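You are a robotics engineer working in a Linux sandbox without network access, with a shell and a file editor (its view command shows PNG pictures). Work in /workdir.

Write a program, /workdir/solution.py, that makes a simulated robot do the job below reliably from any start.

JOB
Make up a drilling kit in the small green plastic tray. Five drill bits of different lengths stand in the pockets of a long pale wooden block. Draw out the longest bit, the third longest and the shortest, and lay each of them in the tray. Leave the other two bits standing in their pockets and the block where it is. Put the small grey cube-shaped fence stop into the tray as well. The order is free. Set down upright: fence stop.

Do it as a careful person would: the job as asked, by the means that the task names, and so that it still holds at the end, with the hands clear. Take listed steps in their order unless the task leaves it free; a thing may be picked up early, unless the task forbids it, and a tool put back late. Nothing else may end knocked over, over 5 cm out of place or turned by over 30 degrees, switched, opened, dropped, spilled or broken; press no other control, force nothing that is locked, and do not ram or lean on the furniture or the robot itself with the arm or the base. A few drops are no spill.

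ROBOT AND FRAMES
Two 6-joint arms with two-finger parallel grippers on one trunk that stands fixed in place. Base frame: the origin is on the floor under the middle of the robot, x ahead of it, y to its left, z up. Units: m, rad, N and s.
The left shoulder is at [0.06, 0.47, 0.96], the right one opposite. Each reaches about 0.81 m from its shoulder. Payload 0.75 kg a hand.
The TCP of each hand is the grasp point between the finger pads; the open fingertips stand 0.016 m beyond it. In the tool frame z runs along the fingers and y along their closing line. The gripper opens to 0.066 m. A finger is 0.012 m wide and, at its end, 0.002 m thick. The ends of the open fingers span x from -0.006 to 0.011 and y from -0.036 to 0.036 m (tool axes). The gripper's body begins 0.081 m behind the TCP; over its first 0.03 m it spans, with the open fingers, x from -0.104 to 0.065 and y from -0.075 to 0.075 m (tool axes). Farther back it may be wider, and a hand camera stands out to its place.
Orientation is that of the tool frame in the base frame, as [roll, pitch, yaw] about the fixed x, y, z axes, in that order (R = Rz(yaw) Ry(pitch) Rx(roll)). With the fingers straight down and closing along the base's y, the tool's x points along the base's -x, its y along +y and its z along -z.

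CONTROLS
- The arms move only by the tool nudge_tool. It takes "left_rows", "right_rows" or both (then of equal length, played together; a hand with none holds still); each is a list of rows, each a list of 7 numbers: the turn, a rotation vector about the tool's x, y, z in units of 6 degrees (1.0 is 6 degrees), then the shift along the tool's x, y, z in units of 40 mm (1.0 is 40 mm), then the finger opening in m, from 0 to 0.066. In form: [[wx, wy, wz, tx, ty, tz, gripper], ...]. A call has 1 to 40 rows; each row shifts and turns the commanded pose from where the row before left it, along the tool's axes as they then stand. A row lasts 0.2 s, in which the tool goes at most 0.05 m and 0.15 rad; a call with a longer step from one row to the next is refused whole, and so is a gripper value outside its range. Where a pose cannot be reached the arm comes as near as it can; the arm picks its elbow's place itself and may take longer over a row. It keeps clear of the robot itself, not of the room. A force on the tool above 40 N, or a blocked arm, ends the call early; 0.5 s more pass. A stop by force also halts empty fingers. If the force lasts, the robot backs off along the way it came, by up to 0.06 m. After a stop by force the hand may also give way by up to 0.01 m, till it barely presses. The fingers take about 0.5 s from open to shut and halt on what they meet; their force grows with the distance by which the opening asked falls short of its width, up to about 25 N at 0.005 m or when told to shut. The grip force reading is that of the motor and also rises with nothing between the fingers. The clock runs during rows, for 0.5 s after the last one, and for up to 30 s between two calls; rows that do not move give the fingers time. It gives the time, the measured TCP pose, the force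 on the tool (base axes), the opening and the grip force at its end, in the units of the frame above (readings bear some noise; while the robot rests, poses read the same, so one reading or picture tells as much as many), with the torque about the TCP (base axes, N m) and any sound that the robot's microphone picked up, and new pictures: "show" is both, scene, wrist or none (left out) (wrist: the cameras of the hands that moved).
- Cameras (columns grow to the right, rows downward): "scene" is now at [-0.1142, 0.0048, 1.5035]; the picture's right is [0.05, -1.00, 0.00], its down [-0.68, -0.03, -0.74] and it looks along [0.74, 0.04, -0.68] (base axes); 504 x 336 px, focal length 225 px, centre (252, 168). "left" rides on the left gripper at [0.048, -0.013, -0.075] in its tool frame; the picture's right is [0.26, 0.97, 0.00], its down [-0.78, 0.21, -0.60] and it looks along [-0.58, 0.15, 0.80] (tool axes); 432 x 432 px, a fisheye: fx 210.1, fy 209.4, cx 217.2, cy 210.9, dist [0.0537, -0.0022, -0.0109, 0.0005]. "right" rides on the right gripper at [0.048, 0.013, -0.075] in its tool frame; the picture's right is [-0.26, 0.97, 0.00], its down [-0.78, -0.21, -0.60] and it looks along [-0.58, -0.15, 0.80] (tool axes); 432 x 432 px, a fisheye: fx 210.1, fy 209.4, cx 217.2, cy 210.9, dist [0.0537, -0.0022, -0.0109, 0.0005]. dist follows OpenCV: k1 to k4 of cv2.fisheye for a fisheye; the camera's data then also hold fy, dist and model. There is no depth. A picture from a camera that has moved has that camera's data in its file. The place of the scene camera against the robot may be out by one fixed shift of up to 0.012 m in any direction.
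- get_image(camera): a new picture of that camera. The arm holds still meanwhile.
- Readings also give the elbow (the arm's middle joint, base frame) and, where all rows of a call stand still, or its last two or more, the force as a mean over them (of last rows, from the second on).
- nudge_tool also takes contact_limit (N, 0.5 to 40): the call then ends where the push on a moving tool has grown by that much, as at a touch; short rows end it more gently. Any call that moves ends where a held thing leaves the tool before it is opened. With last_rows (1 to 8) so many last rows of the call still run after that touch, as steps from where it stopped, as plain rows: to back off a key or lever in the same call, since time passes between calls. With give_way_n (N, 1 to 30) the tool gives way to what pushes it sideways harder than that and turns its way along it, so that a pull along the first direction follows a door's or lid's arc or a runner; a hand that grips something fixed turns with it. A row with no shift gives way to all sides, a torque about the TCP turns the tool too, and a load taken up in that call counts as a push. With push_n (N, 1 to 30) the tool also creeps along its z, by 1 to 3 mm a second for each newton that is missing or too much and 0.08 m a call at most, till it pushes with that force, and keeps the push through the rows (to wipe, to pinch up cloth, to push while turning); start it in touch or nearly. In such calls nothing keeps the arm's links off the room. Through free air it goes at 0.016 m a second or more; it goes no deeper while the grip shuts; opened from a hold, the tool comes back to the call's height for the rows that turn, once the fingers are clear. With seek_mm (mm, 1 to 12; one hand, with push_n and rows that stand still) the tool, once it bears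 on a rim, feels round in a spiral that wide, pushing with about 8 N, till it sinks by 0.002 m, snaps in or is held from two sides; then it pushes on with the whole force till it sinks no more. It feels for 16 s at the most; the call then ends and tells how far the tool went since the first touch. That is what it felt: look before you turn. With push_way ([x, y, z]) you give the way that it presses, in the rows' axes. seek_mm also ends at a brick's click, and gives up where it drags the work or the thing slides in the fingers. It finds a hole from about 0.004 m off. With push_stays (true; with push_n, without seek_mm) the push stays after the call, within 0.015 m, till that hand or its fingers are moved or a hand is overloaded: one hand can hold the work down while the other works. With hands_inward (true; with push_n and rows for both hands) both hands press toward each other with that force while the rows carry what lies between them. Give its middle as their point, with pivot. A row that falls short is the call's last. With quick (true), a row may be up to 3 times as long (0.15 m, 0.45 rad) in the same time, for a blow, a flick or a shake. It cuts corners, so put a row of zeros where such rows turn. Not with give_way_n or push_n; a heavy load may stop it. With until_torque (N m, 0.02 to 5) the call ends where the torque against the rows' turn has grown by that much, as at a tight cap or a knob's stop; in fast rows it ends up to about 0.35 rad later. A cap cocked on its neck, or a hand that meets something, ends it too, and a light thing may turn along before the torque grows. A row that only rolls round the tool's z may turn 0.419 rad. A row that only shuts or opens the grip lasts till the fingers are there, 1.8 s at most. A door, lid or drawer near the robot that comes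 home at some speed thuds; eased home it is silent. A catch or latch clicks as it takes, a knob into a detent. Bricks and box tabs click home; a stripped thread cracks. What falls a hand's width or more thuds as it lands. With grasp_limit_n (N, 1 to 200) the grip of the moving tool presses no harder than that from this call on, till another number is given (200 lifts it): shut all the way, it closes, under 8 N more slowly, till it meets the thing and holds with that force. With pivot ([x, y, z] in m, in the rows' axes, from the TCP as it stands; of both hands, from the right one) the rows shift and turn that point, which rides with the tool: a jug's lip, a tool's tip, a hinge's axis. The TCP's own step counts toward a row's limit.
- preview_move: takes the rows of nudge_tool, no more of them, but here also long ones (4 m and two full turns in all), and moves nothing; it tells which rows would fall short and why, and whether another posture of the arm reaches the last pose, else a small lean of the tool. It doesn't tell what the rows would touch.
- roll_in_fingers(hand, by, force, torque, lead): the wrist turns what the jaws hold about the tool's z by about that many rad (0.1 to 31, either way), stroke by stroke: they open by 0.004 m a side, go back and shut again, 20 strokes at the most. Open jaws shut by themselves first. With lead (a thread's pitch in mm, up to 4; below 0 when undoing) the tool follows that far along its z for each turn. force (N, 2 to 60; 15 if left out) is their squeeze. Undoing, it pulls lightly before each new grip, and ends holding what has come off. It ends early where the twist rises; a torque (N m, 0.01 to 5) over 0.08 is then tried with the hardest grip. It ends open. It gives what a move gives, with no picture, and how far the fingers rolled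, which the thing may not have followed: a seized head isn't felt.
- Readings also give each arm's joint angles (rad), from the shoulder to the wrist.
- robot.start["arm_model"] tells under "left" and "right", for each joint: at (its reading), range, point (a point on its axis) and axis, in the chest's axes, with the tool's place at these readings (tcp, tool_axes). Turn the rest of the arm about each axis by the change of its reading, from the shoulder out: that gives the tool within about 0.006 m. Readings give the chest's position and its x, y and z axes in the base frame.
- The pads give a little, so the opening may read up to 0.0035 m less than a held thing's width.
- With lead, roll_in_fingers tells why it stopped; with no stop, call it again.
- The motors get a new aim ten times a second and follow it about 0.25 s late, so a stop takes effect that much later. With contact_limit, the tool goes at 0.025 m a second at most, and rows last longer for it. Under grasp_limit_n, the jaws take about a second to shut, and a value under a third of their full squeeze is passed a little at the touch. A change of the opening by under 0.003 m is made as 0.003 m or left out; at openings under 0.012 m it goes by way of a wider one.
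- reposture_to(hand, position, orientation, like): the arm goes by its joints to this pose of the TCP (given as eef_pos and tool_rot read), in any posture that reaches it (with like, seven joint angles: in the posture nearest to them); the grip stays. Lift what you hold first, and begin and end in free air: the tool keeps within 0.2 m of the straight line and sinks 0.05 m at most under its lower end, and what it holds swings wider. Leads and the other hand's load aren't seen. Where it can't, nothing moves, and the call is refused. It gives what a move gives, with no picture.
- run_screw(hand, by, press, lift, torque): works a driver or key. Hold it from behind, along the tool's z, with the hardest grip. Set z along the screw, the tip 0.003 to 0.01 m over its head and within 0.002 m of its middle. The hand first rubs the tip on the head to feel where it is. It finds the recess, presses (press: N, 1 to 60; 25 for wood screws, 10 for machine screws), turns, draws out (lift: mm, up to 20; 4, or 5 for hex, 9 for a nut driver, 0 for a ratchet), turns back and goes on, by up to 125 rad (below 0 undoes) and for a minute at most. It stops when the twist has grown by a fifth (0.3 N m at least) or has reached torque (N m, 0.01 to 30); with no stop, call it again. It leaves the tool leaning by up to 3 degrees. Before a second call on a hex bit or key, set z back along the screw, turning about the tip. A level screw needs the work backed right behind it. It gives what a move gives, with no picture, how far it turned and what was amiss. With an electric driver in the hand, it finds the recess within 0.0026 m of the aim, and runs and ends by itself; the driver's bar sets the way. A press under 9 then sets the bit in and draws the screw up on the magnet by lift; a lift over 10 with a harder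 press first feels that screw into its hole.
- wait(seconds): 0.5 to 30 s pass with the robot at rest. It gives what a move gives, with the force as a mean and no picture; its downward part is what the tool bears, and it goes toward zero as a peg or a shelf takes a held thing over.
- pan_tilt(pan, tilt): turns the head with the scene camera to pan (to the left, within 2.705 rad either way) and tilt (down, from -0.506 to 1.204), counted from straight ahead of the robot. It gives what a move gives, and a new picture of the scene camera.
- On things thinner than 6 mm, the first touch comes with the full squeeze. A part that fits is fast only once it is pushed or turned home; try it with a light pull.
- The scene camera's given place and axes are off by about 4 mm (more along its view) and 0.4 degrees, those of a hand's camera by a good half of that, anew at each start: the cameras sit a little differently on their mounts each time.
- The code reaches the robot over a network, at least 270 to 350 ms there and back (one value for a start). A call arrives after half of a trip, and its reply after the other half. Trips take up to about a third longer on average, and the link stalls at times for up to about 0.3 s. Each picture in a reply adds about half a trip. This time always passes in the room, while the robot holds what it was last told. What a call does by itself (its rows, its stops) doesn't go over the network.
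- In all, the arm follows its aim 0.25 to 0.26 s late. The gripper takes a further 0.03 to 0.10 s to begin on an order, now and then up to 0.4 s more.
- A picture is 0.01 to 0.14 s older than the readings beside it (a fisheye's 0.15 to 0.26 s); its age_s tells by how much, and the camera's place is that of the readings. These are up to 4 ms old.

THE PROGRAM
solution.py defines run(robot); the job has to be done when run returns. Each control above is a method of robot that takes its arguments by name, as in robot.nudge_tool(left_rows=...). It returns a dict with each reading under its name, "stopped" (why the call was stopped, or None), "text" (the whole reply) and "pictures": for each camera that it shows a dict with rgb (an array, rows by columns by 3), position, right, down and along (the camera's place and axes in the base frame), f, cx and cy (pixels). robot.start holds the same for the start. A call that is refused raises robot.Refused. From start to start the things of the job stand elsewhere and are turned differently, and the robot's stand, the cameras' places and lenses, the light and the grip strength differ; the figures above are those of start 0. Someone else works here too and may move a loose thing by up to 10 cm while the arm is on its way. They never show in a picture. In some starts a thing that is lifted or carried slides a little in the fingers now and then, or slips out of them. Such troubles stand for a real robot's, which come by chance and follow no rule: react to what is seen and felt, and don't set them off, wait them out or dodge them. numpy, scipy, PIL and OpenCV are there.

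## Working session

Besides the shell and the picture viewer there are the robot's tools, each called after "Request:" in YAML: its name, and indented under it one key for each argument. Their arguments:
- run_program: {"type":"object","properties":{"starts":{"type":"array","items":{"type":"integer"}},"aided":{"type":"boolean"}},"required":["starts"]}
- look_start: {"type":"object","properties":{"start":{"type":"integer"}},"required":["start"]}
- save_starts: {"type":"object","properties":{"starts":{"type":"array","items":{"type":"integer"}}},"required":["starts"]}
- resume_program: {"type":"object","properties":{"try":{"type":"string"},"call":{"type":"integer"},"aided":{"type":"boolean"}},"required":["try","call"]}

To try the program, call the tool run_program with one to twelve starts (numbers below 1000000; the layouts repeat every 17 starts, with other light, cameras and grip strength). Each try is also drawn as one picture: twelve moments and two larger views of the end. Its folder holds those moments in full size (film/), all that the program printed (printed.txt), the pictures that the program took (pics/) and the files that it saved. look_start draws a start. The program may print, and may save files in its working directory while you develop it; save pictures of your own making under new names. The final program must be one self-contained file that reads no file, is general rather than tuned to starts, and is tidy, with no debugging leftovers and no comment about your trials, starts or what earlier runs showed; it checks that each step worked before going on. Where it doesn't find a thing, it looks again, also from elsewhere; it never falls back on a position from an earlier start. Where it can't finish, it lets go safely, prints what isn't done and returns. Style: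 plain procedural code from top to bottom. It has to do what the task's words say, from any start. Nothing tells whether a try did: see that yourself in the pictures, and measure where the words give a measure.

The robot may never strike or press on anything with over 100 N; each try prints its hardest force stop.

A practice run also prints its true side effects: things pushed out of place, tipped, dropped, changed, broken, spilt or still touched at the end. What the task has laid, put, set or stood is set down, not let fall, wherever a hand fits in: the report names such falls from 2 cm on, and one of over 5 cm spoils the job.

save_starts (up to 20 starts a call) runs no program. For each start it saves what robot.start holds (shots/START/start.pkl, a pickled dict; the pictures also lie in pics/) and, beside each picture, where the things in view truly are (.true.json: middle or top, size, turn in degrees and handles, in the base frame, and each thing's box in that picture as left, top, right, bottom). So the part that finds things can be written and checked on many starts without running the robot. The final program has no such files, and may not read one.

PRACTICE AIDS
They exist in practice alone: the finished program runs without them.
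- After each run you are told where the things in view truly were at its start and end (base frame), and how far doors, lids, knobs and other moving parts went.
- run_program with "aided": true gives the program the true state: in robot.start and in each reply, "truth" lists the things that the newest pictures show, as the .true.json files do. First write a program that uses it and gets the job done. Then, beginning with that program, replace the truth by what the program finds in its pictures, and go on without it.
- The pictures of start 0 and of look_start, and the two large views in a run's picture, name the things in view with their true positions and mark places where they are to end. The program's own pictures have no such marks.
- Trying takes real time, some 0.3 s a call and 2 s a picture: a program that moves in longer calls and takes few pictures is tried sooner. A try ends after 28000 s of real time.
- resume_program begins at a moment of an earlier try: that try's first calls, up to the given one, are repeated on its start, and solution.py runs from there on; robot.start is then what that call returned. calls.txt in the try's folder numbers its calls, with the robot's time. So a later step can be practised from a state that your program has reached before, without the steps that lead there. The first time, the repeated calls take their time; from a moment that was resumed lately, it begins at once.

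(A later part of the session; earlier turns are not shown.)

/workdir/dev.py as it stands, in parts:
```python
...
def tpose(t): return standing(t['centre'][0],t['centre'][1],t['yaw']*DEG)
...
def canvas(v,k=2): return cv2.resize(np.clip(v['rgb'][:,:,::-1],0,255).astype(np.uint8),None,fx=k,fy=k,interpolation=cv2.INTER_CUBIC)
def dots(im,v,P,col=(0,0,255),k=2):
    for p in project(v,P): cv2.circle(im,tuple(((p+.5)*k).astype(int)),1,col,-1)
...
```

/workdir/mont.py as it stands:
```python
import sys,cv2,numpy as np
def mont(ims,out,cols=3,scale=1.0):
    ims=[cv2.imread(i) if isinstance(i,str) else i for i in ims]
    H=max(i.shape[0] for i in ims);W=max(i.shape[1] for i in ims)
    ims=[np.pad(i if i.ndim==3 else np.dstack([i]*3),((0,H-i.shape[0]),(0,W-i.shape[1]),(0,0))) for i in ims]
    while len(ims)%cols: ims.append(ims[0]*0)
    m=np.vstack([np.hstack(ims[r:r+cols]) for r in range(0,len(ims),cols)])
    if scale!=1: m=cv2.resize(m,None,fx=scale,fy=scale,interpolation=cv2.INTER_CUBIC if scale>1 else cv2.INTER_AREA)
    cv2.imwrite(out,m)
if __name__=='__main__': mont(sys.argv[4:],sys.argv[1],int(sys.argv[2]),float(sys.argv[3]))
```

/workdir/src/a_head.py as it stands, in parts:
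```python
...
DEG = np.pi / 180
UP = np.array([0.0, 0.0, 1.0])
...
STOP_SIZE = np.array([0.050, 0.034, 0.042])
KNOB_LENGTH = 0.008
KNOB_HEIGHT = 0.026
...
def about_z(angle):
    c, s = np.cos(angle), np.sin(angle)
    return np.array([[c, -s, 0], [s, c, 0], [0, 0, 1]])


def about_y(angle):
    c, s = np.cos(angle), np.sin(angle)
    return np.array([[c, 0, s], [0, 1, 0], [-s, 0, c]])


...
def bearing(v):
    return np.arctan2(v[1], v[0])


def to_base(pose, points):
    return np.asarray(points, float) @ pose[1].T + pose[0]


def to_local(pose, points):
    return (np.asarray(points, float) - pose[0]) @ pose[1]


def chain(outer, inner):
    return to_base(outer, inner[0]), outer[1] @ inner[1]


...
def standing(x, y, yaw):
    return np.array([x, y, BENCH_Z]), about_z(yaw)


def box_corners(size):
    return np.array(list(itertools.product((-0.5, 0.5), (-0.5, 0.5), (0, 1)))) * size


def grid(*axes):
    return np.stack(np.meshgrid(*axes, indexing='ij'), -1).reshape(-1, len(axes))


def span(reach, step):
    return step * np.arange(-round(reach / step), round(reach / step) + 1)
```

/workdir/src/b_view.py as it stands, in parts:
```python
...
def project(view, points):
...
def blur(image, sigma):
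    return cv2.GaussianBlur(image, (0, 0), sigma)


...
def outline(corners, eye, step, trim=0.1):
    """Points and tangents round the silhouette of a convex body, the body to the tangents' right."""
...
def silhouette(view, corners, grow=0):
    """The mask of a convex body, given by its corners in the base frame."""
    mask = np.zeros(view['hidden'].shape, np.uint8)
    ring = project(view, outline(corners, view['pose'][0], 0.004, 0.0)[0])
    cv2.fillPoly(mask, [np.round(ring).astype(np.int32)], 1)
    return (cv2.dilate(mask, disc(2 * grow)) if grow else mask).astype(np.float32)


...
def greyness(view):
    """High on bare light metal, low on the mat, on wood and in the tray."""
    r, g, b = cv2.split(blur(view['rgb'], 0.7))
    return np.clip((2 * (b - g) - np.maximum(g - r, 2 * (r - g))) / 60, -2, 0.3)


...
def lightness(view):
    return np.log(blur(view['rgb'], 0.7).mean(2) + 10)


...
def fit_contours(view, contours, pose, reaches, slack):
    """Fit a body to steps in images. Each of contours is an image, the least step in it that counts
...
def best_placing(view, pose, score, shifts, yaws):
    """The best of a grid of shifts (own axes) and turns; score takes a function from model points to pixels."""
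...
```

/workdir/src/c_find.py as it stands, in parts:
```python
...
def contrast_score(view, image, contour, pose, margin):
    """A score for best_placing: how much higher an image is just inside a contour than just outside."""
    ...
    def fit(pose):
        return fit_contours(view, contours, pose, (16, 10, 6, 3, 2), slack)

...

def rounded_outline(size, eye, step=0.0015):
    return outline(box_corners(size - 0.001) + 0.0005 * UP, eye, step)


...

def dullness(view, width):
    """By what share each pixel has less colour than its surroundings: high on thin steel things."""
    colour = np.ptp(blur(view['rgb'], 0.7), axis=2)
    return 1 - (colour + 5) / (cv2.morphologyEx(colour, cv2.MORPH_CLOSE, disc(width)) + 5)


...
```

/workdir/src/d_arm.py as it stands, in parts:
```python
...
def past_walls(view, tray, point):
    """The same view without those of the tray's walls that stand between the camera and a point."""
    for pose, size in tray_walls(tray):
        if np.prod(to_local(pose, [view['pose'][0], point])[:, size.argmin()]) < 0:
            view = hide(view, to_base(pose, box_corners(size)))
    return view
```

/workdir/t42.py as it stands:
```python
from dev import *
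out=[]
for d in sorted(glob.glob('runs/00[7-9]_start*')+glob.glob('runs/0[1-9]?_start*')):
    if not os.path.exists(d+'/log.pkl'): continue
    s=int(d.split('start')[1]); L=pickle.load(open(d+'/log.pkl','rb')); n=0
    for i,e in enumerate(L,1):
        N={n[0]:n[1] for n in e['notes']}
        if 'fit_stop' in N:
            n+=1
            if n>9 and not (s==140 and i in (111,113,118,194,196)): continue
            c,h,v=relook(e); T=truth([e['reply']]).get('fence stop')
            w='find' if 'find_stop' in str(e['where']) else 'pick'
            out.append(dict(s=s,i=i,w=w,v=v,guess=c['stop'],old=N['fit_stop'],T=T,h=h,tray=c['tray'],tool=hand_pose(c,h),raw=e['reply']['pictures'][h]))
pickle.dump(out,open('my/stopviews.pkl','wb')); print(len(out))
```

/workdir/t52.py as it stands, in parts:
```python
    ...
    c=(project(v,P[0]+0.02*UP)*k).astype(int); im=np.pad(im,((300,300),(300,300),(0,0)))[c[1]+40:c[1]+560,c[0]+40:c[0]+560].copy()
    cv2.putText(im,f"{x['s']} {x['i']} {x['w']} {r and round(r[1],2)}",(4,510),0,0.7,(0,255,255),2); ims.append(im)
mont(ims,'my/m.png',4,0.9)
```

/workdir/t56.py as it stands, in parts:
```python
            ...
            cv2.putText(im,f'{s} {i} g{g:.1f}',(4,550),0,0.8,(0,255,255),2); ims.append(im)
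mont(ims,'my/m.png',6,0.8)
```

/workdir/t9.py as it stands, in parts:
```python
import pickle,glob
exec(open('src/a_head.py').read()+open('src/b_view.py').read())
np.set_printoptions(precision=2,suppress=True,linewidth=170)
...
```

```bash
cd /workdir && python3 - <<'E'
p='src/c_find.py'; s=open(p).read()
a=s.index('def rounded_outline('); b=s.index('def dullness(')
new='''def stop_outline(eye):
    return outline(box_corners(STOP_SIZE - 0.001) + 0.0005 * UP, eye, 0.0015)


def stop_bevels(eye, up):
    """The lines where the stop's bright bevels end on its darker faces, which are those that look up less."""
    faces = [way for way in np.vstack([np.eye(3), -np.eye(3)])
             if (eye - STOP_MIDDLE) @ way > STOP_SIZE @ np.abs(way) / 2 + 0.01]
    lines = [(STOP_MIDDLE + STOP_SIZE * ((light + dark) / 2 + share * np.cross(dark, light)) - 0.002 * light,
              np.cross(dark, light))
             for light, dark in itertools.permutations(faces, 2) if (light - dark) @ up > 0.3
             for share in np.linspace(-0.4, 0.4, 25)]
    return np.reshape(lines, (-1, 2, 3)).swapaxes(0, 1)


def is_upright(pose):
    return pose[1][2, 2] > np.cos(10 * DEG)


def settle_stop(view, starts):
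    """The best fit of the stop's body from some poses, and its mark; None and 0 if it doesn't look like the stop."""
    grey, light, fits = greyness(view), lightness(view), []
    for start in starts:
        contours = [(grey, 0.08, stop_outline), (light, 0.03, lambda eye: stop_bevels(eye, start[1][2]))]
        lean = DEG if is_upright(start) else 8 * DEG
        fits.append(fit_contours(view, contours, start, (8, 5, 3, 2), [0.015, 0.015, 0.005, lean, lean, 15 * DEG]))
    pose, good = max(fits, key=lambda fit: 2 * fit[1].sum() - len(fit[1]))
    body = (silhouette(view, to_base(pose, box_corners(STOP_SIZE))) > 0) & (view['hidden'] == 0)
    if good.sum() < 70 or good.mean() < 0.7 or not body.any():
        return None, 0
    colour = np.median(view['rgb'][body & (light >= np.percentile(light[body], 70))], 0)
    if colour.max() < max(100, 5 * np.ptp(colour)):
        return None, 0
    return ((pose[0], about_z(bearing(pose[1][:, 0]))) if is_upright(pose) else pose), good.mean()


def stop_starts(view, poses, count):
    """The best few of some poses of the stop, each shifted to where its outline has the most contrast."""
    soft = blur(np.maximum(greyness(view), -1.2), 2)
    shifts = grid(span(0.012, 0.003), span(0.012, 0.003), span(0.004, 0.004))
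    placings = [best_placing(view, pose, contrast_score(view, soft, stop_outline, pose, 0.003), shifts @ pose[1], [0])
                for pose in poses]
    return [pose for _, pose in sorted(placings, key=lambda placing: -placing[0])[:count]]


def grey_spot(view, point, reach):
    """The point on the level of a point, and within reach of it, where something like a grey cube stands."""
    pose = point, np.eye(3)
    score = contrast_score(view, blur(np.maximum(greyness(view), -1.2), 4),
                           lambda eye: outline(box_corners(0.04), eye, 0.008), pose, 0.008)
    return best_placing(view, pose, score, grid(span(reach, 0.005), span(reach, 0.005), [0]), [0])[1][0]


def fit_upright_stop(view, spot):
    return settle_stop(view, stop_starts(view, [(spot, about_z(yaw)) for yaw in span(85, 10) * DEG], 4))


def fit_toppled_stop(view, spot):
    """The best fit of the stop's body as it rests at a spot on a side or an edge, and its mark."""
    angles = np.arange(0, 180, 15) * DEG
    turns = [about_z(yaw) @ about_y(tip) @ np.roll(np.eye(3), edge, 0)
             for edge, tip, yaw in itertools.product(range(3), angles, angles)]
    poses = [(spot + STOP_SIZE @ np.abs(axes[2]) / 2 * UP - axes @ STOP_MIDDLE, axes)
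             for axes in turns if abs(axes[2, 2]) < 0.9]
    return settle_stop(view, stop_starts(view, poses, 16))


'''
s=s[:a]+new+s[b:]
open(p,'w').write(s)
p='src/a_head.py'; s=open(p).read()
s=s.replace("KNOB_LENGTH =","STOP_MIDDLE = STOP_SIZE * UP / 2\nKNOB_LENGTH =")
open(p,'w').write(s)
E
sed -i "s/if 'fit_stop' in N:/if 'fit_stop' in N:\n            if N['fit_stop'] is not None and np.shape(N['fit_stop'][1])==(): N['fit_stop']=N['fit_stop'][0]/; s/glob.glob('runs\/0\[1-9\]?_start\*'))/glob.glob('runs\/01[25]_start*'))/" t42.py && python3 t42.py
cat > t59.py <<'E'
from dev import *
V=pickle.load(open('my/stopviews.pkl','rb')); out=[]
part=int(sys.argv[1])
for n,x in enumerate(V):
    v,g=x['v'],x['guess']
    if x['T'] is None or x['w']!='find' or n%2!=part: continue
    T=tpose(x['T']); T=(T[0]*[1,1,0]+x['T']['foot_top_z'][0]*UP,T[1])
    if g is None: g=standing(*((x['old'] or T)[0][:2]+[0.008,-0.005]),0)
    if np.linalg.norm(g[0]-T[0])>0.12: continue
    v2=past_walls(v,x['tray'],g[0]); t=time.time()
    spots={tuple(grey_spot(v2,g[0],r)) for r in (0.04,0.12)}
    u=max((fit_upright_stop(v2,np.array(s)) for s in spots),key=lambda f:f[1]); t1=time.time()
    k=max((fit_toppled_stop(v2,np.array(s)) for s in spots),key=lambda f:f[1]); t2=time.time()
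    tilt=k[0] and round(np.arccos(abs(k[0][1][2,2]))/DEG)
    out.append((x,v2,u,k))
    if x['T']['tilt']>5 or k[1]>u[1]-0.04 or u[1]<0.8: print(x['s'],x['i'],'true tilt',x['T']['tilt'],f'up {u[1]:.2f} top {k[1]:.2f} tilt',tilt,k[0] and (to_base(k[0],STOP_MIDDLE)-x['T']['centre'])*1000,f'{t1-t:.1f} {t2-t1:.1f}s',flush=True)
pickle.dump(out,open(f'my/top{part}.pkl','wb')); print(len(out))
E
(python3 t59.py 0 > my/o0.txt & python3 t59.py 1 > my/o1.txt; wait); cat my/o0.txt my/o1.txt
```

```text
180
104 32 true tilt 1 up 0.87 top 0.91 tilt 83 [11.  -3.3  3.2] 0.5 7.8s
104 48 true tilt 1 up 0.00 top 0.00 tilt None None 1.1 16.1s
104 71 true tilt 1 up 0.00 top 0.00 tilt None None 0.9 14.4s
104 94 true tilt 1 up 0.00 top 0.00 tilt None None 0.8 13.1s
115 35 true tilt 1 up 0.97 top 0.94 tilt 79 [-4.6 -5.7  2.8] 0.5 6.8s
115 51 true tilt 1 up 0.00 top 0.89 tilt 88 [-28.3  32.2  -4. ] 0.5 6.1s
115 74 true tilt 1 up 0.90 top 0.91 tilt 25 [-17.1  21.   -0.6] 0.4 5.7s
118 13 true tilt 0 up 0.85 top 0.88 tilt 83 [ 1.2 -2.2  4.9] 0.4 5.7s
118 21 true tilt 0 up 1.00 top 1.00 tilt 1 [ 5.9 -1.  -0.6] 0.7 11.3s
120 19 true tilt 0 up 1.00 top 0.99 tilt 83 [-6.2  2.4  2.3] 0.6 5.6s
120 39 true tilt 91 up 0.82 top 1.00 tilt 89 [1.1 5.8 1.4] 0.4 5.6s
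121 45 true tilt 1 up 0.92 top 0.89 tilt 83 [10.7 -5.   6.2] 0.4 5.9s
122 47 true tilt 40 up 0.00 top 0.97 tilt 39 [5.4 6.3 0.6] 0.4 6.5s
122 70 true tilt 40 up 0.00 top 0.96 tilt 39 [7.5 9.  1.2] 0.5 6.8s
122 88 true tilt 40 up 0.00 top 0.00 tilt None None 0.9 11.3s
125 19 true tilt 0 up 0.96 top 0.93 tilt 1 [ 9.8 -5.5  1. ] 0.4 6.0s
128 19 true tilt 0 up 1.00 top 0.98 tilt 1 [8.3 0.8 1.9] 0.4 5.8s
131 37 true tilt 1 up 0.92 top 0.91 tilt 83 [-6.6  0.2  7.3] 0.4 6.5s
132 48 true tilt 1 up 0.88 top 0.94 tilt 87 [26.5  7.3 10.2] 0.6 7.7s
135 40 true tilt 0 up 0.00 top 0.00 tilt None None 0.6 7.1s
136 44 true tilt 1 up 0.94 top 0.95 tilt 89 [ 23.1  20.1 -16.7] 0.5 6.6s
139 39 true tilt 1 up 0.97 top 0.98 tilt 88 [ 22.6  23.9 -11.9] 0.5 7.0s
140 30 true tilt 0 up 0.00 top 0.00 tilt None None 0.5 7.1s
140 53 true tilt 0 up 0.00 top 0.00 tilt None None 0.5 6.8s
140 76 true tilt 0 up 0.00 top 0.00 tilt None None 1.2 12.2s
140 99 true tilt 0 up 0.00 top 0.00 tilt None None 1.0 15.9s
141 38 true tilt 1 up 0.86 top 0.92 tilt 83 [4.9 4.8 8. ] 0.5 7.7s
144 43 true tilt 1 up 0.97 top 0.98 tilt 83 [-4.3 -1.1  2.4] 0.6 8.2s
102 26 true tilt 0 up 0.94 top 0.93 tilt 87 [-15.7   3.4  18.6] 0.8 13.7s
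135 39 true tilt 1 up 0.95 top 0.95 tilt 89 [ 19.1  15.8 -24.6] 0.4 6.8s
151 39 true tilt 1 up 0.91 top 0.90 tilt 83 [1.6 5.1 5.3] 0.7 9.4s
153 19 true tilt 0 up 0.99 top 0.99 tilt 1 [5.4 7.5 4.3] 0.7 9.3s
153 37 true tilt 1 up 0.95 top 0.97 tilt 81 [3.6 5.9 2. ] 0.7 9.8s
57
104 39 true tilt 1 up 0.83 top 0.91 tilt 82 [10.9 -4.8  3.1] 0.7 9.8s
104 62 true tilt 1 up 0.84 top 0.90 tilt 82 [11.9 -5.7  2.2] 0.7 8.5s
104 85 true tilt 1 up 0.86 top 0.89 tilt 82 [12.8 -4.5  0.1] 0.5 10.1s
115 65 true tilt 1 up 1.00 top 0.97 tilt 83 [-0.2 -1.6 -0.1] 0.5 6.4s
115 88 true tilt 1 up 0.99 top 0.97 tilt 83 [ 1.6 -0.1 -1.4] 0.5 6.7s
119 48 true tilt 1 up 0.98 top 0.96 tilt 83 [ 0.1  1.6 -0.8] 0.4 6.1s
122 40 true tilt 40 up 0.00 top 1.00 tilt 39 [ 5.2  6.3 -0.7] 0.7 6.3s
122 58 true tilt 40 up 0.00 top 0.00 tilt None None 0.8 13.9s
122 77 true tilt 40 up 0.00 top 0.97 tilt 39 [ 7.7  8.2 -0.1] 0.6 6.8s
122 100 true tilt 40 up 0.00 top 0.97 tilt 39 [ 8.5  9.1 -0.8] 0.4 5.8s
123 56 true tilt 1 up 0.87 top 0.83 tilt 83 [3.5 1.5 0.7] 0.4 6.1s
125 39 true tilt 1 up 0.95 top 0.96 tilt 84 [  9.6 -10.5   2.1] 0.6 6.6s
126 52 true tilt 1 up 0.88 top 0.99 tilt 4 [ 7.5  1.4 -0.9] 0.4 5.8s
128 44 true tilt 1 up 0.96 top 0.95 tilt 83 [-2.4  1.2  1.5] 0.4 5.8s
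129 46 true tilt 91 up 0.77 top 0.97 tilt 89 [ 9.2 15.5 -1.1] 0.4 5.9s
130 42 true tilt 1 up 0.86 top 0.92 tilt 83 [-0.4  7.8 -0.7] 0.4 7.6s
133 37 true tilt 1 up 0.95 top 0.98 tilt 3 [10.7  7.6  3.9] 0.5 5.9s
136 19 true tilt 0 up 1.00 top 1.00 tilt 2 [5.  6.6 5.6] 0.8 5.9s
146 38 true tilt 1 up 0.85 top 0.88 tilt 88 [ 25.1  24.8 -15.7] 0.5 7.5s
102 49 true tilt 1 up 0.98 top 0.97 tilt 3 [ 1.1 -0.8 -4.3] 0.4 6.6s
140 48 true tilt 1 up 0.90 top 0.94 tilt 79 [8.1 2.4 6. ] 0.7 8.0s
150 31 true tilt 0 up 1.00 top 0.98 tilt 82 [6.8 4.4 8.4] 0.4 6.1s
150 49 true tilt 1 up 0.98 top 0.98 tilt 2 [12.9  9.1 -0.5] 0.5 6.1s
152 19 true tilt 0 up 0.84 top 0.89 tilt 81 [4.9 0.1 4.4] 0.4 8.3s
152 49 true tilt 1 up 0.95 top 0.96 tilt 90 [ 20.9  15.8 -25.4] 0.5 6.9s
154 19 true tilt 0 up 1.00 top 0.97 tilt 82 [-5.6  3.2  2.8] 0.4 6.0s
154 26 true tilt 0 up 0.86 top 0.97 tilt 83 [-8.1  3.7  8.7] 0.8 12.2s
53
```

```bash
cd /workdir && python3 - <<'E'
p='src/c_find.py'; s=open(p).read()
a=s.index('def is_upright('); b=s.index('def stop_starts(')
new='''def is_upright(pose):
    return pose[1][2, 2] > np.cos(12 * DEG)


def rests_flat(pose):
    return np.abs(pose[1][2]).max() > np.cos(12 * DEG)


def settle_stop(view, starts, floor):
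    """The best fit, from some poses, of the stop's body on a floor and its mark; None and 0 if it isn't the stop."""
    grey, light, corners = greyness(view), lightness(view), box_corners(STOP_SIZE)
    best, best_mark = None, 0
    for start in starts:
        contours = [(grey, 0.08, stop_outline), (light, 0.03, lambda eye: stop_bevels(eye, start[1][2]))]
        lean = DEG if rests_flat(start) else 8 * DEG
        pose, good = fit_contours(view, contours, start, (8, 5, 3, 2), [0.015, 0.015, 0.005, lean, lean, 15 * DEG])
        body = (silhouette(view, to_base(pose, corners)) > 0) & (view['hidden'] == 0)
        if good.sum() > 70 and body.any() and rests_flat(pose) == rests_flat(start):
            colour = np.median(view['rgb'][body & (light >= np.percentile(light[body], 70))], 0)
            mark = good.mean() - ((to_base(pose, corners)[:, 2].min() - floor) / 0.035) ** 2
            if mark > max(best_mark, 0.68) and colour.max() > max(100, 5 * np.ptp(colour)):
                best, best_mark = pose, mark
    if best and is_upright(best):
        best = best[0], about_z(bearing(best[1][:, 0]))
    return best, best_mark


'''
s=s[:a]+new+s[b:]
s=s.replace("span(85, 10) * DEG], 4))","span(85, 10) * DEG], 4), spot[2])").replace("stop_starts(view, poses, 16))","""stop_starts(view, [pose for pose in poses if rests_flat(pose)], 6)
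                       + stop_starts(view, [pose for pose in poses if not rests_flat(pose)], 10), spot[2])""")
open(p,'w').write(s)
E
(python3 t59.py 0 > my/o0.txt & python3 t59.py 1 > my/o1.txt; wait); cat my/o0.txt my/o1.txt | grep -v "up 0.00 top 0.00"
```

```text
115 51 true tilt 1 up 0.00 top 0.87 tilt 88 [-28.3  32.2  -4. ] 0.7 8.6s
115 74 true tilt 1 up 0.86 top 0.93 tilt 63 [-15.2  22.9  10.7] 0.6 7.8s
120 39 true tilt 91 up 0.76 top 1.00 tilt 89 [2.  6.3 0.4] 0.4 6.3s
122 47 true tilt 40 up 0.00 top 1.00 tilt 39 [5.4 6.3 0.6] 0.5 6.4s
122 70 true tilt 40 up 0.00 top 0.99 tilt 39 [7.4 8.9 1.3] 0.4 9.8s
132 48 true tilt 1 up 0.88 top 0.86 tilt 86 [16.3  0.9 15.7] 0.5 7.1s
141 38 true tilt 1 up 0.85 top 0.82 tilt 76 [7.5 6.5 3.5] 0.5 6.5s
153 37 true tilt 1 up 0.92 top 0.89 tilt 32 [ 8.1  9.7 11.1] 0.6 7.1s
57
104 39 true tilt 1 up 0.82 top 0.82 tilt 83 [  6.9 -11.7  14.4] 0.6 9.1s
122 40 true tilt 40 up 0.00 top 1.00 tilt 39 [ 5.2  6.4 -0.7] 0.8 9.6s
122 77 true tilt 40 up 0.00 top 1.00 tilt 39 [ 7.7  8.2 -0. ] 0.4 6.4s
122 100 true tilt 40 up 0.00 top 1.00 tilt 39 [ 8.5  9.1 -0.8] 0.4 6.6s
126 52 true tilt 1 up 0.88 top 0.85 tilt 85 [-6.6 -9.2 12.3] 0.5 7.4s
129 46 true tilt 91 up 0.72 top 0.96 tilt 90 [ 6.7 13.9  0.3] 0.8 10.8s
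130 42 true tilt 1 up 0.83 top 0.82 tilt 83 [-13.5  -0.4   8.9] 0.9 10.3s
154 26 true tilt 0 up 0.86 top 0.82 tilt 16 [-5.   4.9  9.7] 1.0 15.9s
53
```

```bash
cd /workdir && cat > t60.py <<'E'
from dev import *
D=pickle.load(open('my/top0.pkl','rb'))+pickle.load(open('my/top1.pkl','rb'))
ims=[]; k=6
ring=np.array([[0.006*np.cos(a),y,KNOB_HEIGHT+0.006*np.sin(a)] for a in np.arange(0,6.28,0.3) for y in (0.017,0.025)])
sel=[d for d in D if d[0]['T']['tilt']>5 and d[3][0]][:4]+[d for d in D if d[0]['T']['tilt']<5 and d[2][0]][::5]
for x,v,u,t in sel[:20]:
    P=t[0] if x['T']['tilt']>5 else u[0]
    im=canvas(v,k)
    for f in (np.eye(3),np.diag([-1,-1,1]),np.diag([1,-1,-1]),np.diag([-1,1,-1])):
        Q=chain(P,(STOP_MIDDLE-f@STOP_MIDDLE,f)); eye=to_local(Q,v['pose'][0])
        if eye[1]>0: dots(im,v,to_base(Q,outline(ring,eye,0.002)[0]),(0,0,255) if f[2,2]>0 else (255,0,0),k)
    c=(project(v,to_base(P,STOP_MIDDLE))*k).astype(int); im=np.pad(im,((300,300),(300,300),(0,0)))[c[1]+60:c[1]+540,c[0]+60:c[0]+540].copy()
    cv2.putText(im,f"{x['s']} {x['i']}",(4,470),0,0.7,(0,255,255),2); ims.append(im)
mont(ims,'my/m.png',5,0.8)
E
python3 t60.py
```

```text
(no output)
```

View /workdir/my/m.png

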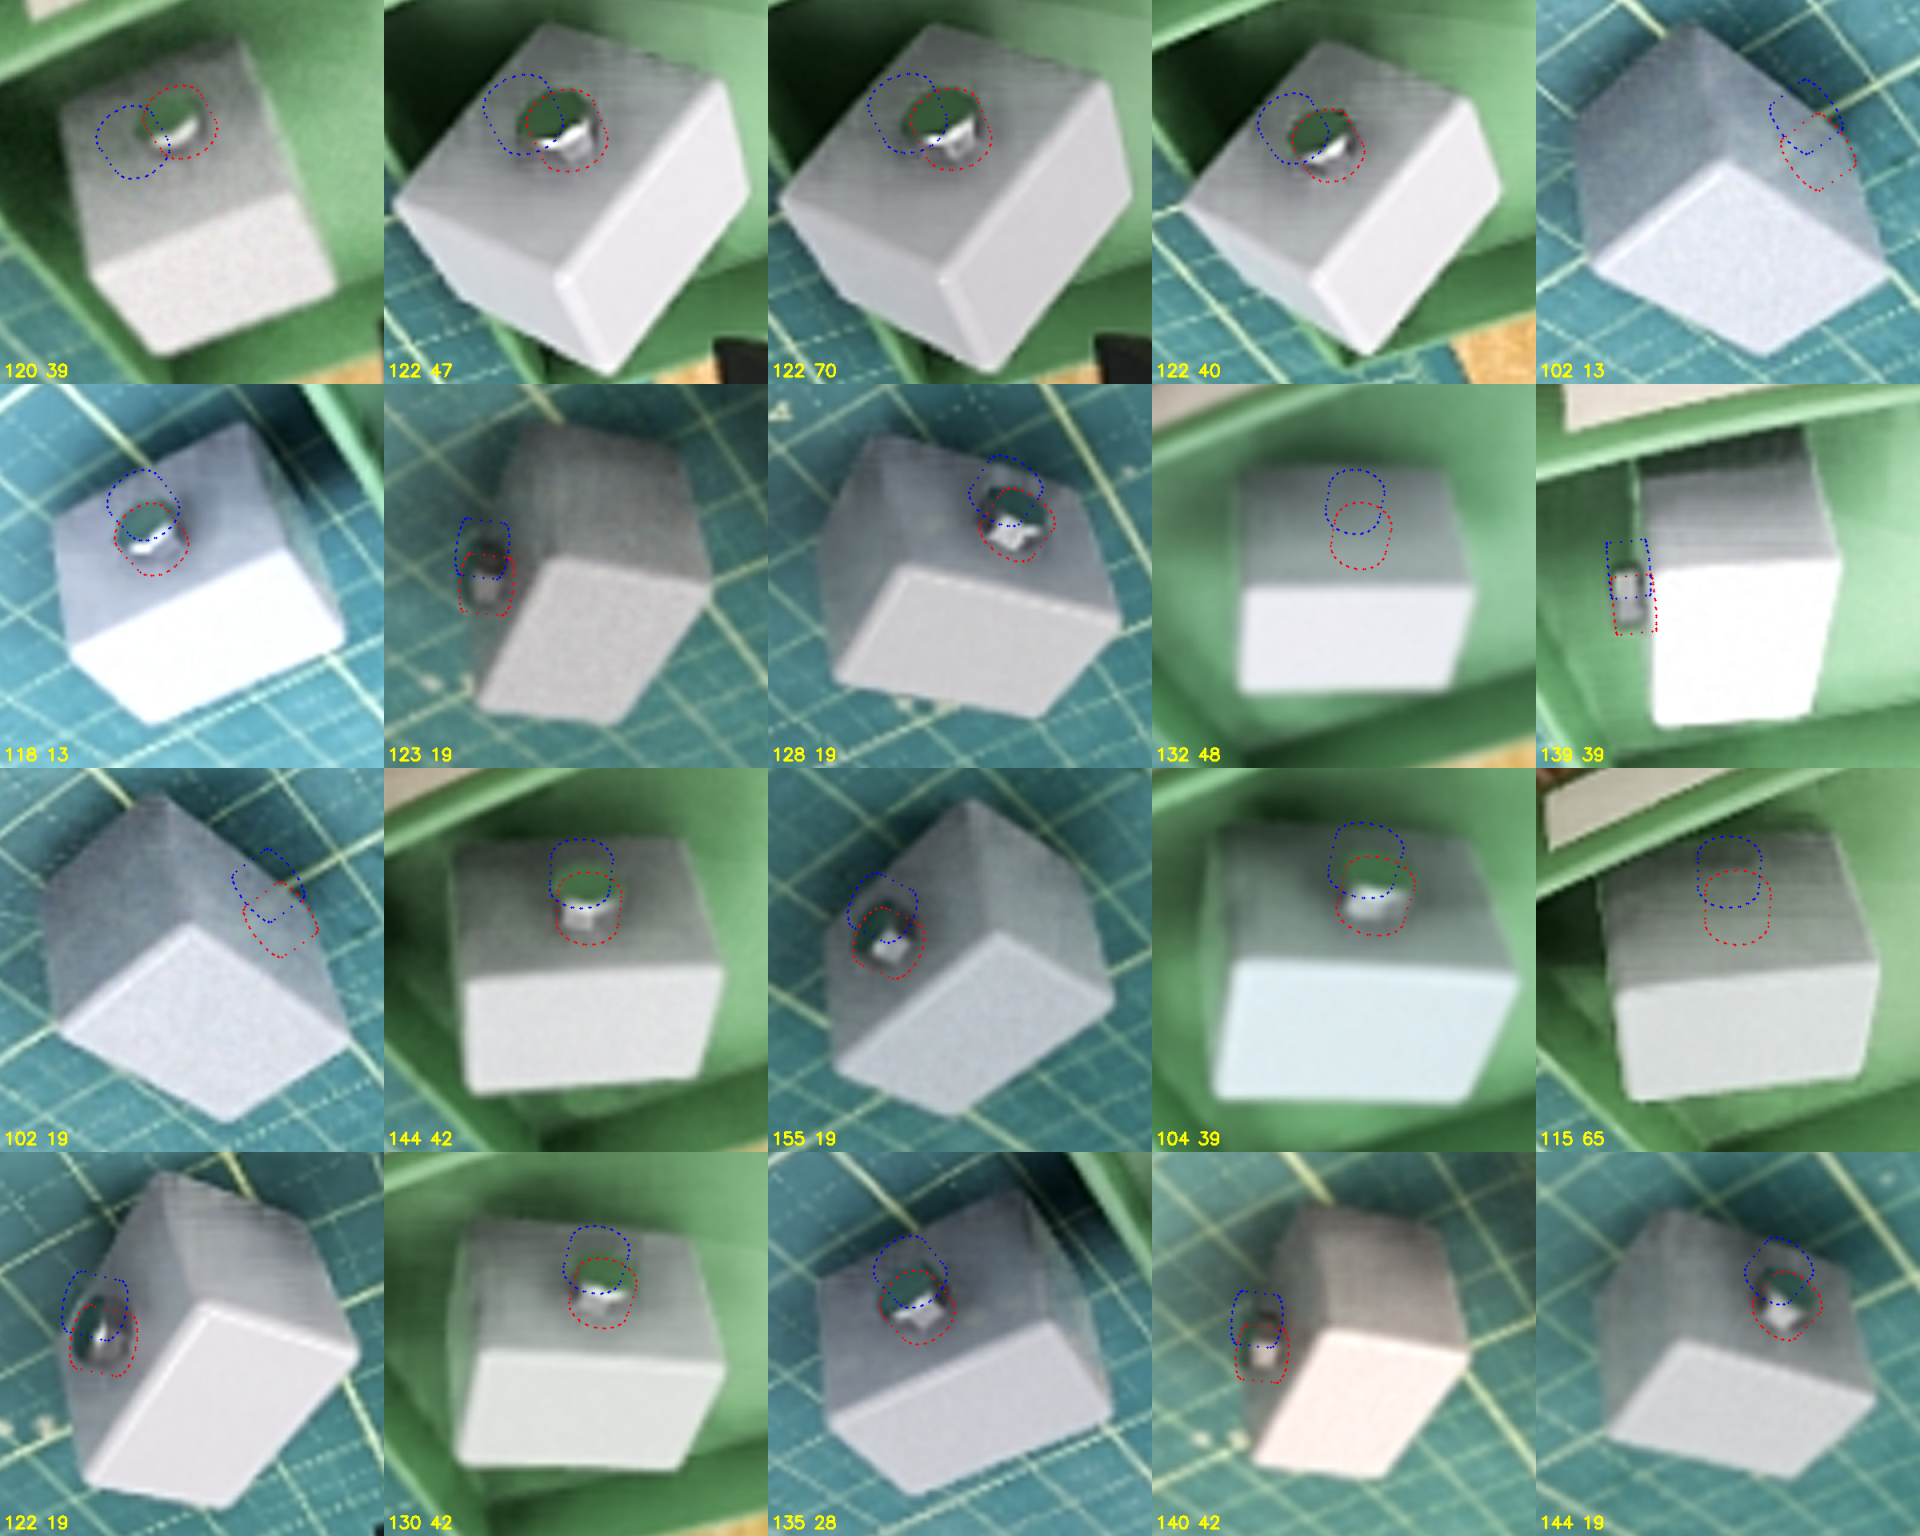

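```bash
cd /workdir && cat > t61.py <<'E'
from dev import *
np.set_printoptions(precision=2)
D=pickle.load(open('my/top0.pkl','rb'))+pickle.load(open('my/top1.pkl','rb'))
R=[]
for x,v,u,t in D:
    P=t[0] if x['T']['tilt']>5 else u[0]
    if P is None: continue
    light=lightness(v); busy=ndimage.gaussian_gradient_magnitude(light,0.7)
    sc=[]
    for f in (np.eye(3),np.diag([-1,-1,1]),np.diag([1,-1,-1]),np.diag([-1,1,-1])):
        Q=chain(P,(STOP_MIDDLE-f@STOP_MIDDLE,f)); eye=to_local(Q,v['pose'][0])
        if eye[1]>0:
            knob=to_base(Q,box_corners(np.array([0.009,0.005,0.009]))+[0,0.022,0.026-0.0045])
            m=(silhouette(v,knob)>0)
            sc.append((f[2,2],busy[m].mean()*100,np.percentile(busy[m],30)*100,eye[1]/np.linalg.norm(eye-STOP_MIDDLE)))
    sc.sort(reverse=True)
    R.append((max(sc[0][1],sc[1][1]),x['s'],x['i'],np.array([sc[0][1],sc[1][1]]),np.array([sc[0][2],sc[1][2]]),round(sc[0][3],2)))
for r in sorted(R,key=lambda r:r[0]): print(*r[1:],end=' || ')
E
python3 t61.py | fold -w 230
```

```text
102 26 [1.1  1.83] [0.65 1.43] 0.8 || 132 19 [1.47 2.04] [1.23 1.56] 0.63 || 152 49 [2.11 2.21] [1.48 1.44] 0.08 || 151 19 [1.65 2.71] [1.11 1.44] 0.65 || 132 48 [2.32 2.74] [2.03 2.32] 0.77 || 156 37 [1.64 2.91] [1.03 1.8 ] 0.33 
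|| 151 39 [2.67 2.99] [2.06 2.57] 0.71 || 102 49 [2.  3.8] [1.59 2.07] 0.71 || 115 13 [1.38 3.88] [0.8  2.17] 0.62 || 131 19 [0.79 3.99] [0.58 1.33] 0.73 || 153 37 [3.08 4.35] [0.78 1.72] 0.01 || 115 42 [2.61 4.9 ] [2.06 3.24] 0.7
3 || 134 19 [1.13 4.98] [0.82 1.48] 0.64 || 125 19 [1.35 5.06] [0.87 1.94] 0.69 || 115 35 [2.97 5.34] [1.75 4.23] 0.74 || 131 37 [2.81 5.35] [1.92 3.43] 0.72 || 115 65 [3.01 5.36] [2.5  3.14] 0.74 || 154 42 [2.29 5.58] [1.52 3.64]
 0.75 || 115 88 [3.13 5.92] [2.11 4.48] 0.74 || 119 48 [6.04 6.14] [3.14 2.86] 0.07 || 119 19 [1.55 6.81] [1.18 2.14] 0.49 || 123 56 [6.09 6.91] [3.89 3.67] 0.23 || 137 40 [7.14 7.37] [5.29 5.88] 0.29 || 133 37 [7.37 2.47] [2.94 0
.95] 0.74 || 136 44 [7.49 4.44] [4.58 2.89] 0.07 || 140 111 [7.54 7.16] [5.02 4.04] 0.41 || 154 26 [7.69 7.23] [3.53 2.28] 0.09 || 136 19 [2.15 7.82] [1.27 2.11] 0.42 || 121 45 [8.03 5.2 ] [3.62 3.38] 0.7 || 134 39 [6.13 8.04] [3.
15 4.05] 0.29 || 125 39 [5.52 8.17] [2.26 4.54] 0.04 || 140 88 [8.37 8.1 ] [4.5  4.44] 0.41 || 140 118 [7.03 8.37] [3.08 4.59] 0.2 || 118 44 [8.66 6.48] [6.19 4.32] 0.4 || 146 38 [8.58 8.83] [6.26 4.86] 0.17 || 154 19 [4.77 8.96] 
[1.68 3.91] 0.32 || 126 52 [9.2  4.48] [3.06 2.35] 0.72 || 129 46 [9.27 4.78] [3.14 2.27] 0.72 || 133 19 [9.36 7.33] [3.77 2.63] 0.74 || 150 49 [9.72 4.11] [3.71 1.56] 0.74 || 155 51 [9.75 3.35] [3.52 1.59] 0.74 || 123 19 [9.77 8.
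45] [5.93 5.2 ] 0.35 || 104 39 [9.85 4.02] [4.8  1.45] 0.66 || 140 48 [9.9  7.83] [6.44 3.75] 0.12 || 118 13 [9.9  6.63] [4.01 2.73] 0.71 || 140 19 [9.93 8.04] [5.2  4.33] 0.42 || 130 42 [10.    4.22] [4.62 2.08] 0.7 || 144 42 [10
.02  4.23] [5.17 1.74] 0.73 || 140 194 [10.06  6.95] [7.47 3.41] 0.39 || 102 13 [ 4.79 10.06] [2.21 2.64] 0.39 || 102 19 [ 5.14 10.07] [2.4  3.14] 0.38 || 156 19 [10.08  8.93] [5.47 5.45] 0.47 || 120 39 [10.11  5.3 ] [3.33 2.34] 0
.73 || 141 38 [10.12  5.22] [4.65 2.28] 0.72 || 153 19 [ 3.84 10.22] [2.13 2.64] 0.41 || 157 19 [10.24  9.39] [5.7  4.67] 0.4 || 139 19 [10.28  7.79] [4.89 3.33] 0.43 || 123 30 [10.3   8.46] [6.78 5.34] 0.36 || 120 19 [ 7.18 10.33
] [4.15 4.71] 0.25 || 150 19 [10.35  5.48] [5.35 2.53] 0.74 || 157 43 [10.39  7.16] [5.75 3.71] 0.07 || 130 19 [10.52  6.2 ] [4.49 2.55] 0.62 || 129 19 [10.73  9.54] [7.05 5.35] 0.41 || 137 19 [ 6.2  10.76] [2.36 4.76] 0.31 || 104
 62 [10.8   5.67] [5.25 2.06] 0.66 || 140 65 [10.87  9.56] [6.64 5.41] 0.4 || 104 85 [10.97  5.57] [5.03 2.21] 0.65 || 102 59 [10.98  8.19] [5.79 2.96] 0.04 || 139 39 [ 8.29 11.11] [5.49 5.58] 0.16 || 150 31 [11.13  6.31] [6.48 3.
25] 0.73 || 121 19 [11.38 11.4 ] [5.77 7.8 ] 0.54 || 141 19 [11.57  9.45] [5.37 4.81] 0.68 || 140 19 [11.65  8.75] [6.36 4.23] 0.41 || 126 29 [11.76  8.19] [7.13 3.89] 0.6 || 135 28 [11.76  4.18] [4.35 1.95] 0.71 || 118 21 [12.04 
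11.97] [5.82 6.76] 0.49 || 140 42 [12.11  8.46] [7.05 5.47] 0.39 || 122 100 [12.33  5.94] [5.61 2.4 ] 0.74 || 122 70 [12.34  4.5 ] [5.3  1.31] 0.73 || 104 32 [12.36  5.06] [7.79 1.57] 0.69 || 122 77 [12.5   5.59] [5.14 1.56] 0.74 
|| 122 19 [12.57 10.17] [6.35 4.42] 0.47 || 144 19 [12.68  8.15] [7.9  4.47] 0.61 || 122 40 [12.7  6.2] [5.08 2.26] 0.76 || 122 47 [13.15  5.62] [5.5  1.27] 0.74 || 135 19 [13.16  4.6 ] [5.36 1.95] 0.73 || 146 19 [13.19  9.29] [6.
6  4.87] 0.44 || 128 44 [13.42  9.88] [9.9  4.74] 0.11 || 135 39 [13.54 10.32] [8.   4.38] 0.03 || 104 13 [13.61  9.62] [6.99 5.11] 0.51 || 144 19 [13.74  8.86] [7.75 4.88] 0.61 || 128 19 [13.83 11.52] [5.91 6.31] 0.58 || 135 19 [
13.84  4.68] [6.53 2.12] 0.73 || 155 28 [13.85 10.42] [7.62 6.15] 0.59 || 126 19 [14.15 11.79] [8.68 6.71] 0.6 || 155 19 [14.28 11.13] [7.43 6.12] 0.58 || 152 19 [15.06  5.55] [5.42 2.41] 0.65 || 144 43 [15.7  17.16] [6.86 8.25] 0
.01 || 115 74 [17.17 18.45] [10.2  14.51] 0.1 || 
```

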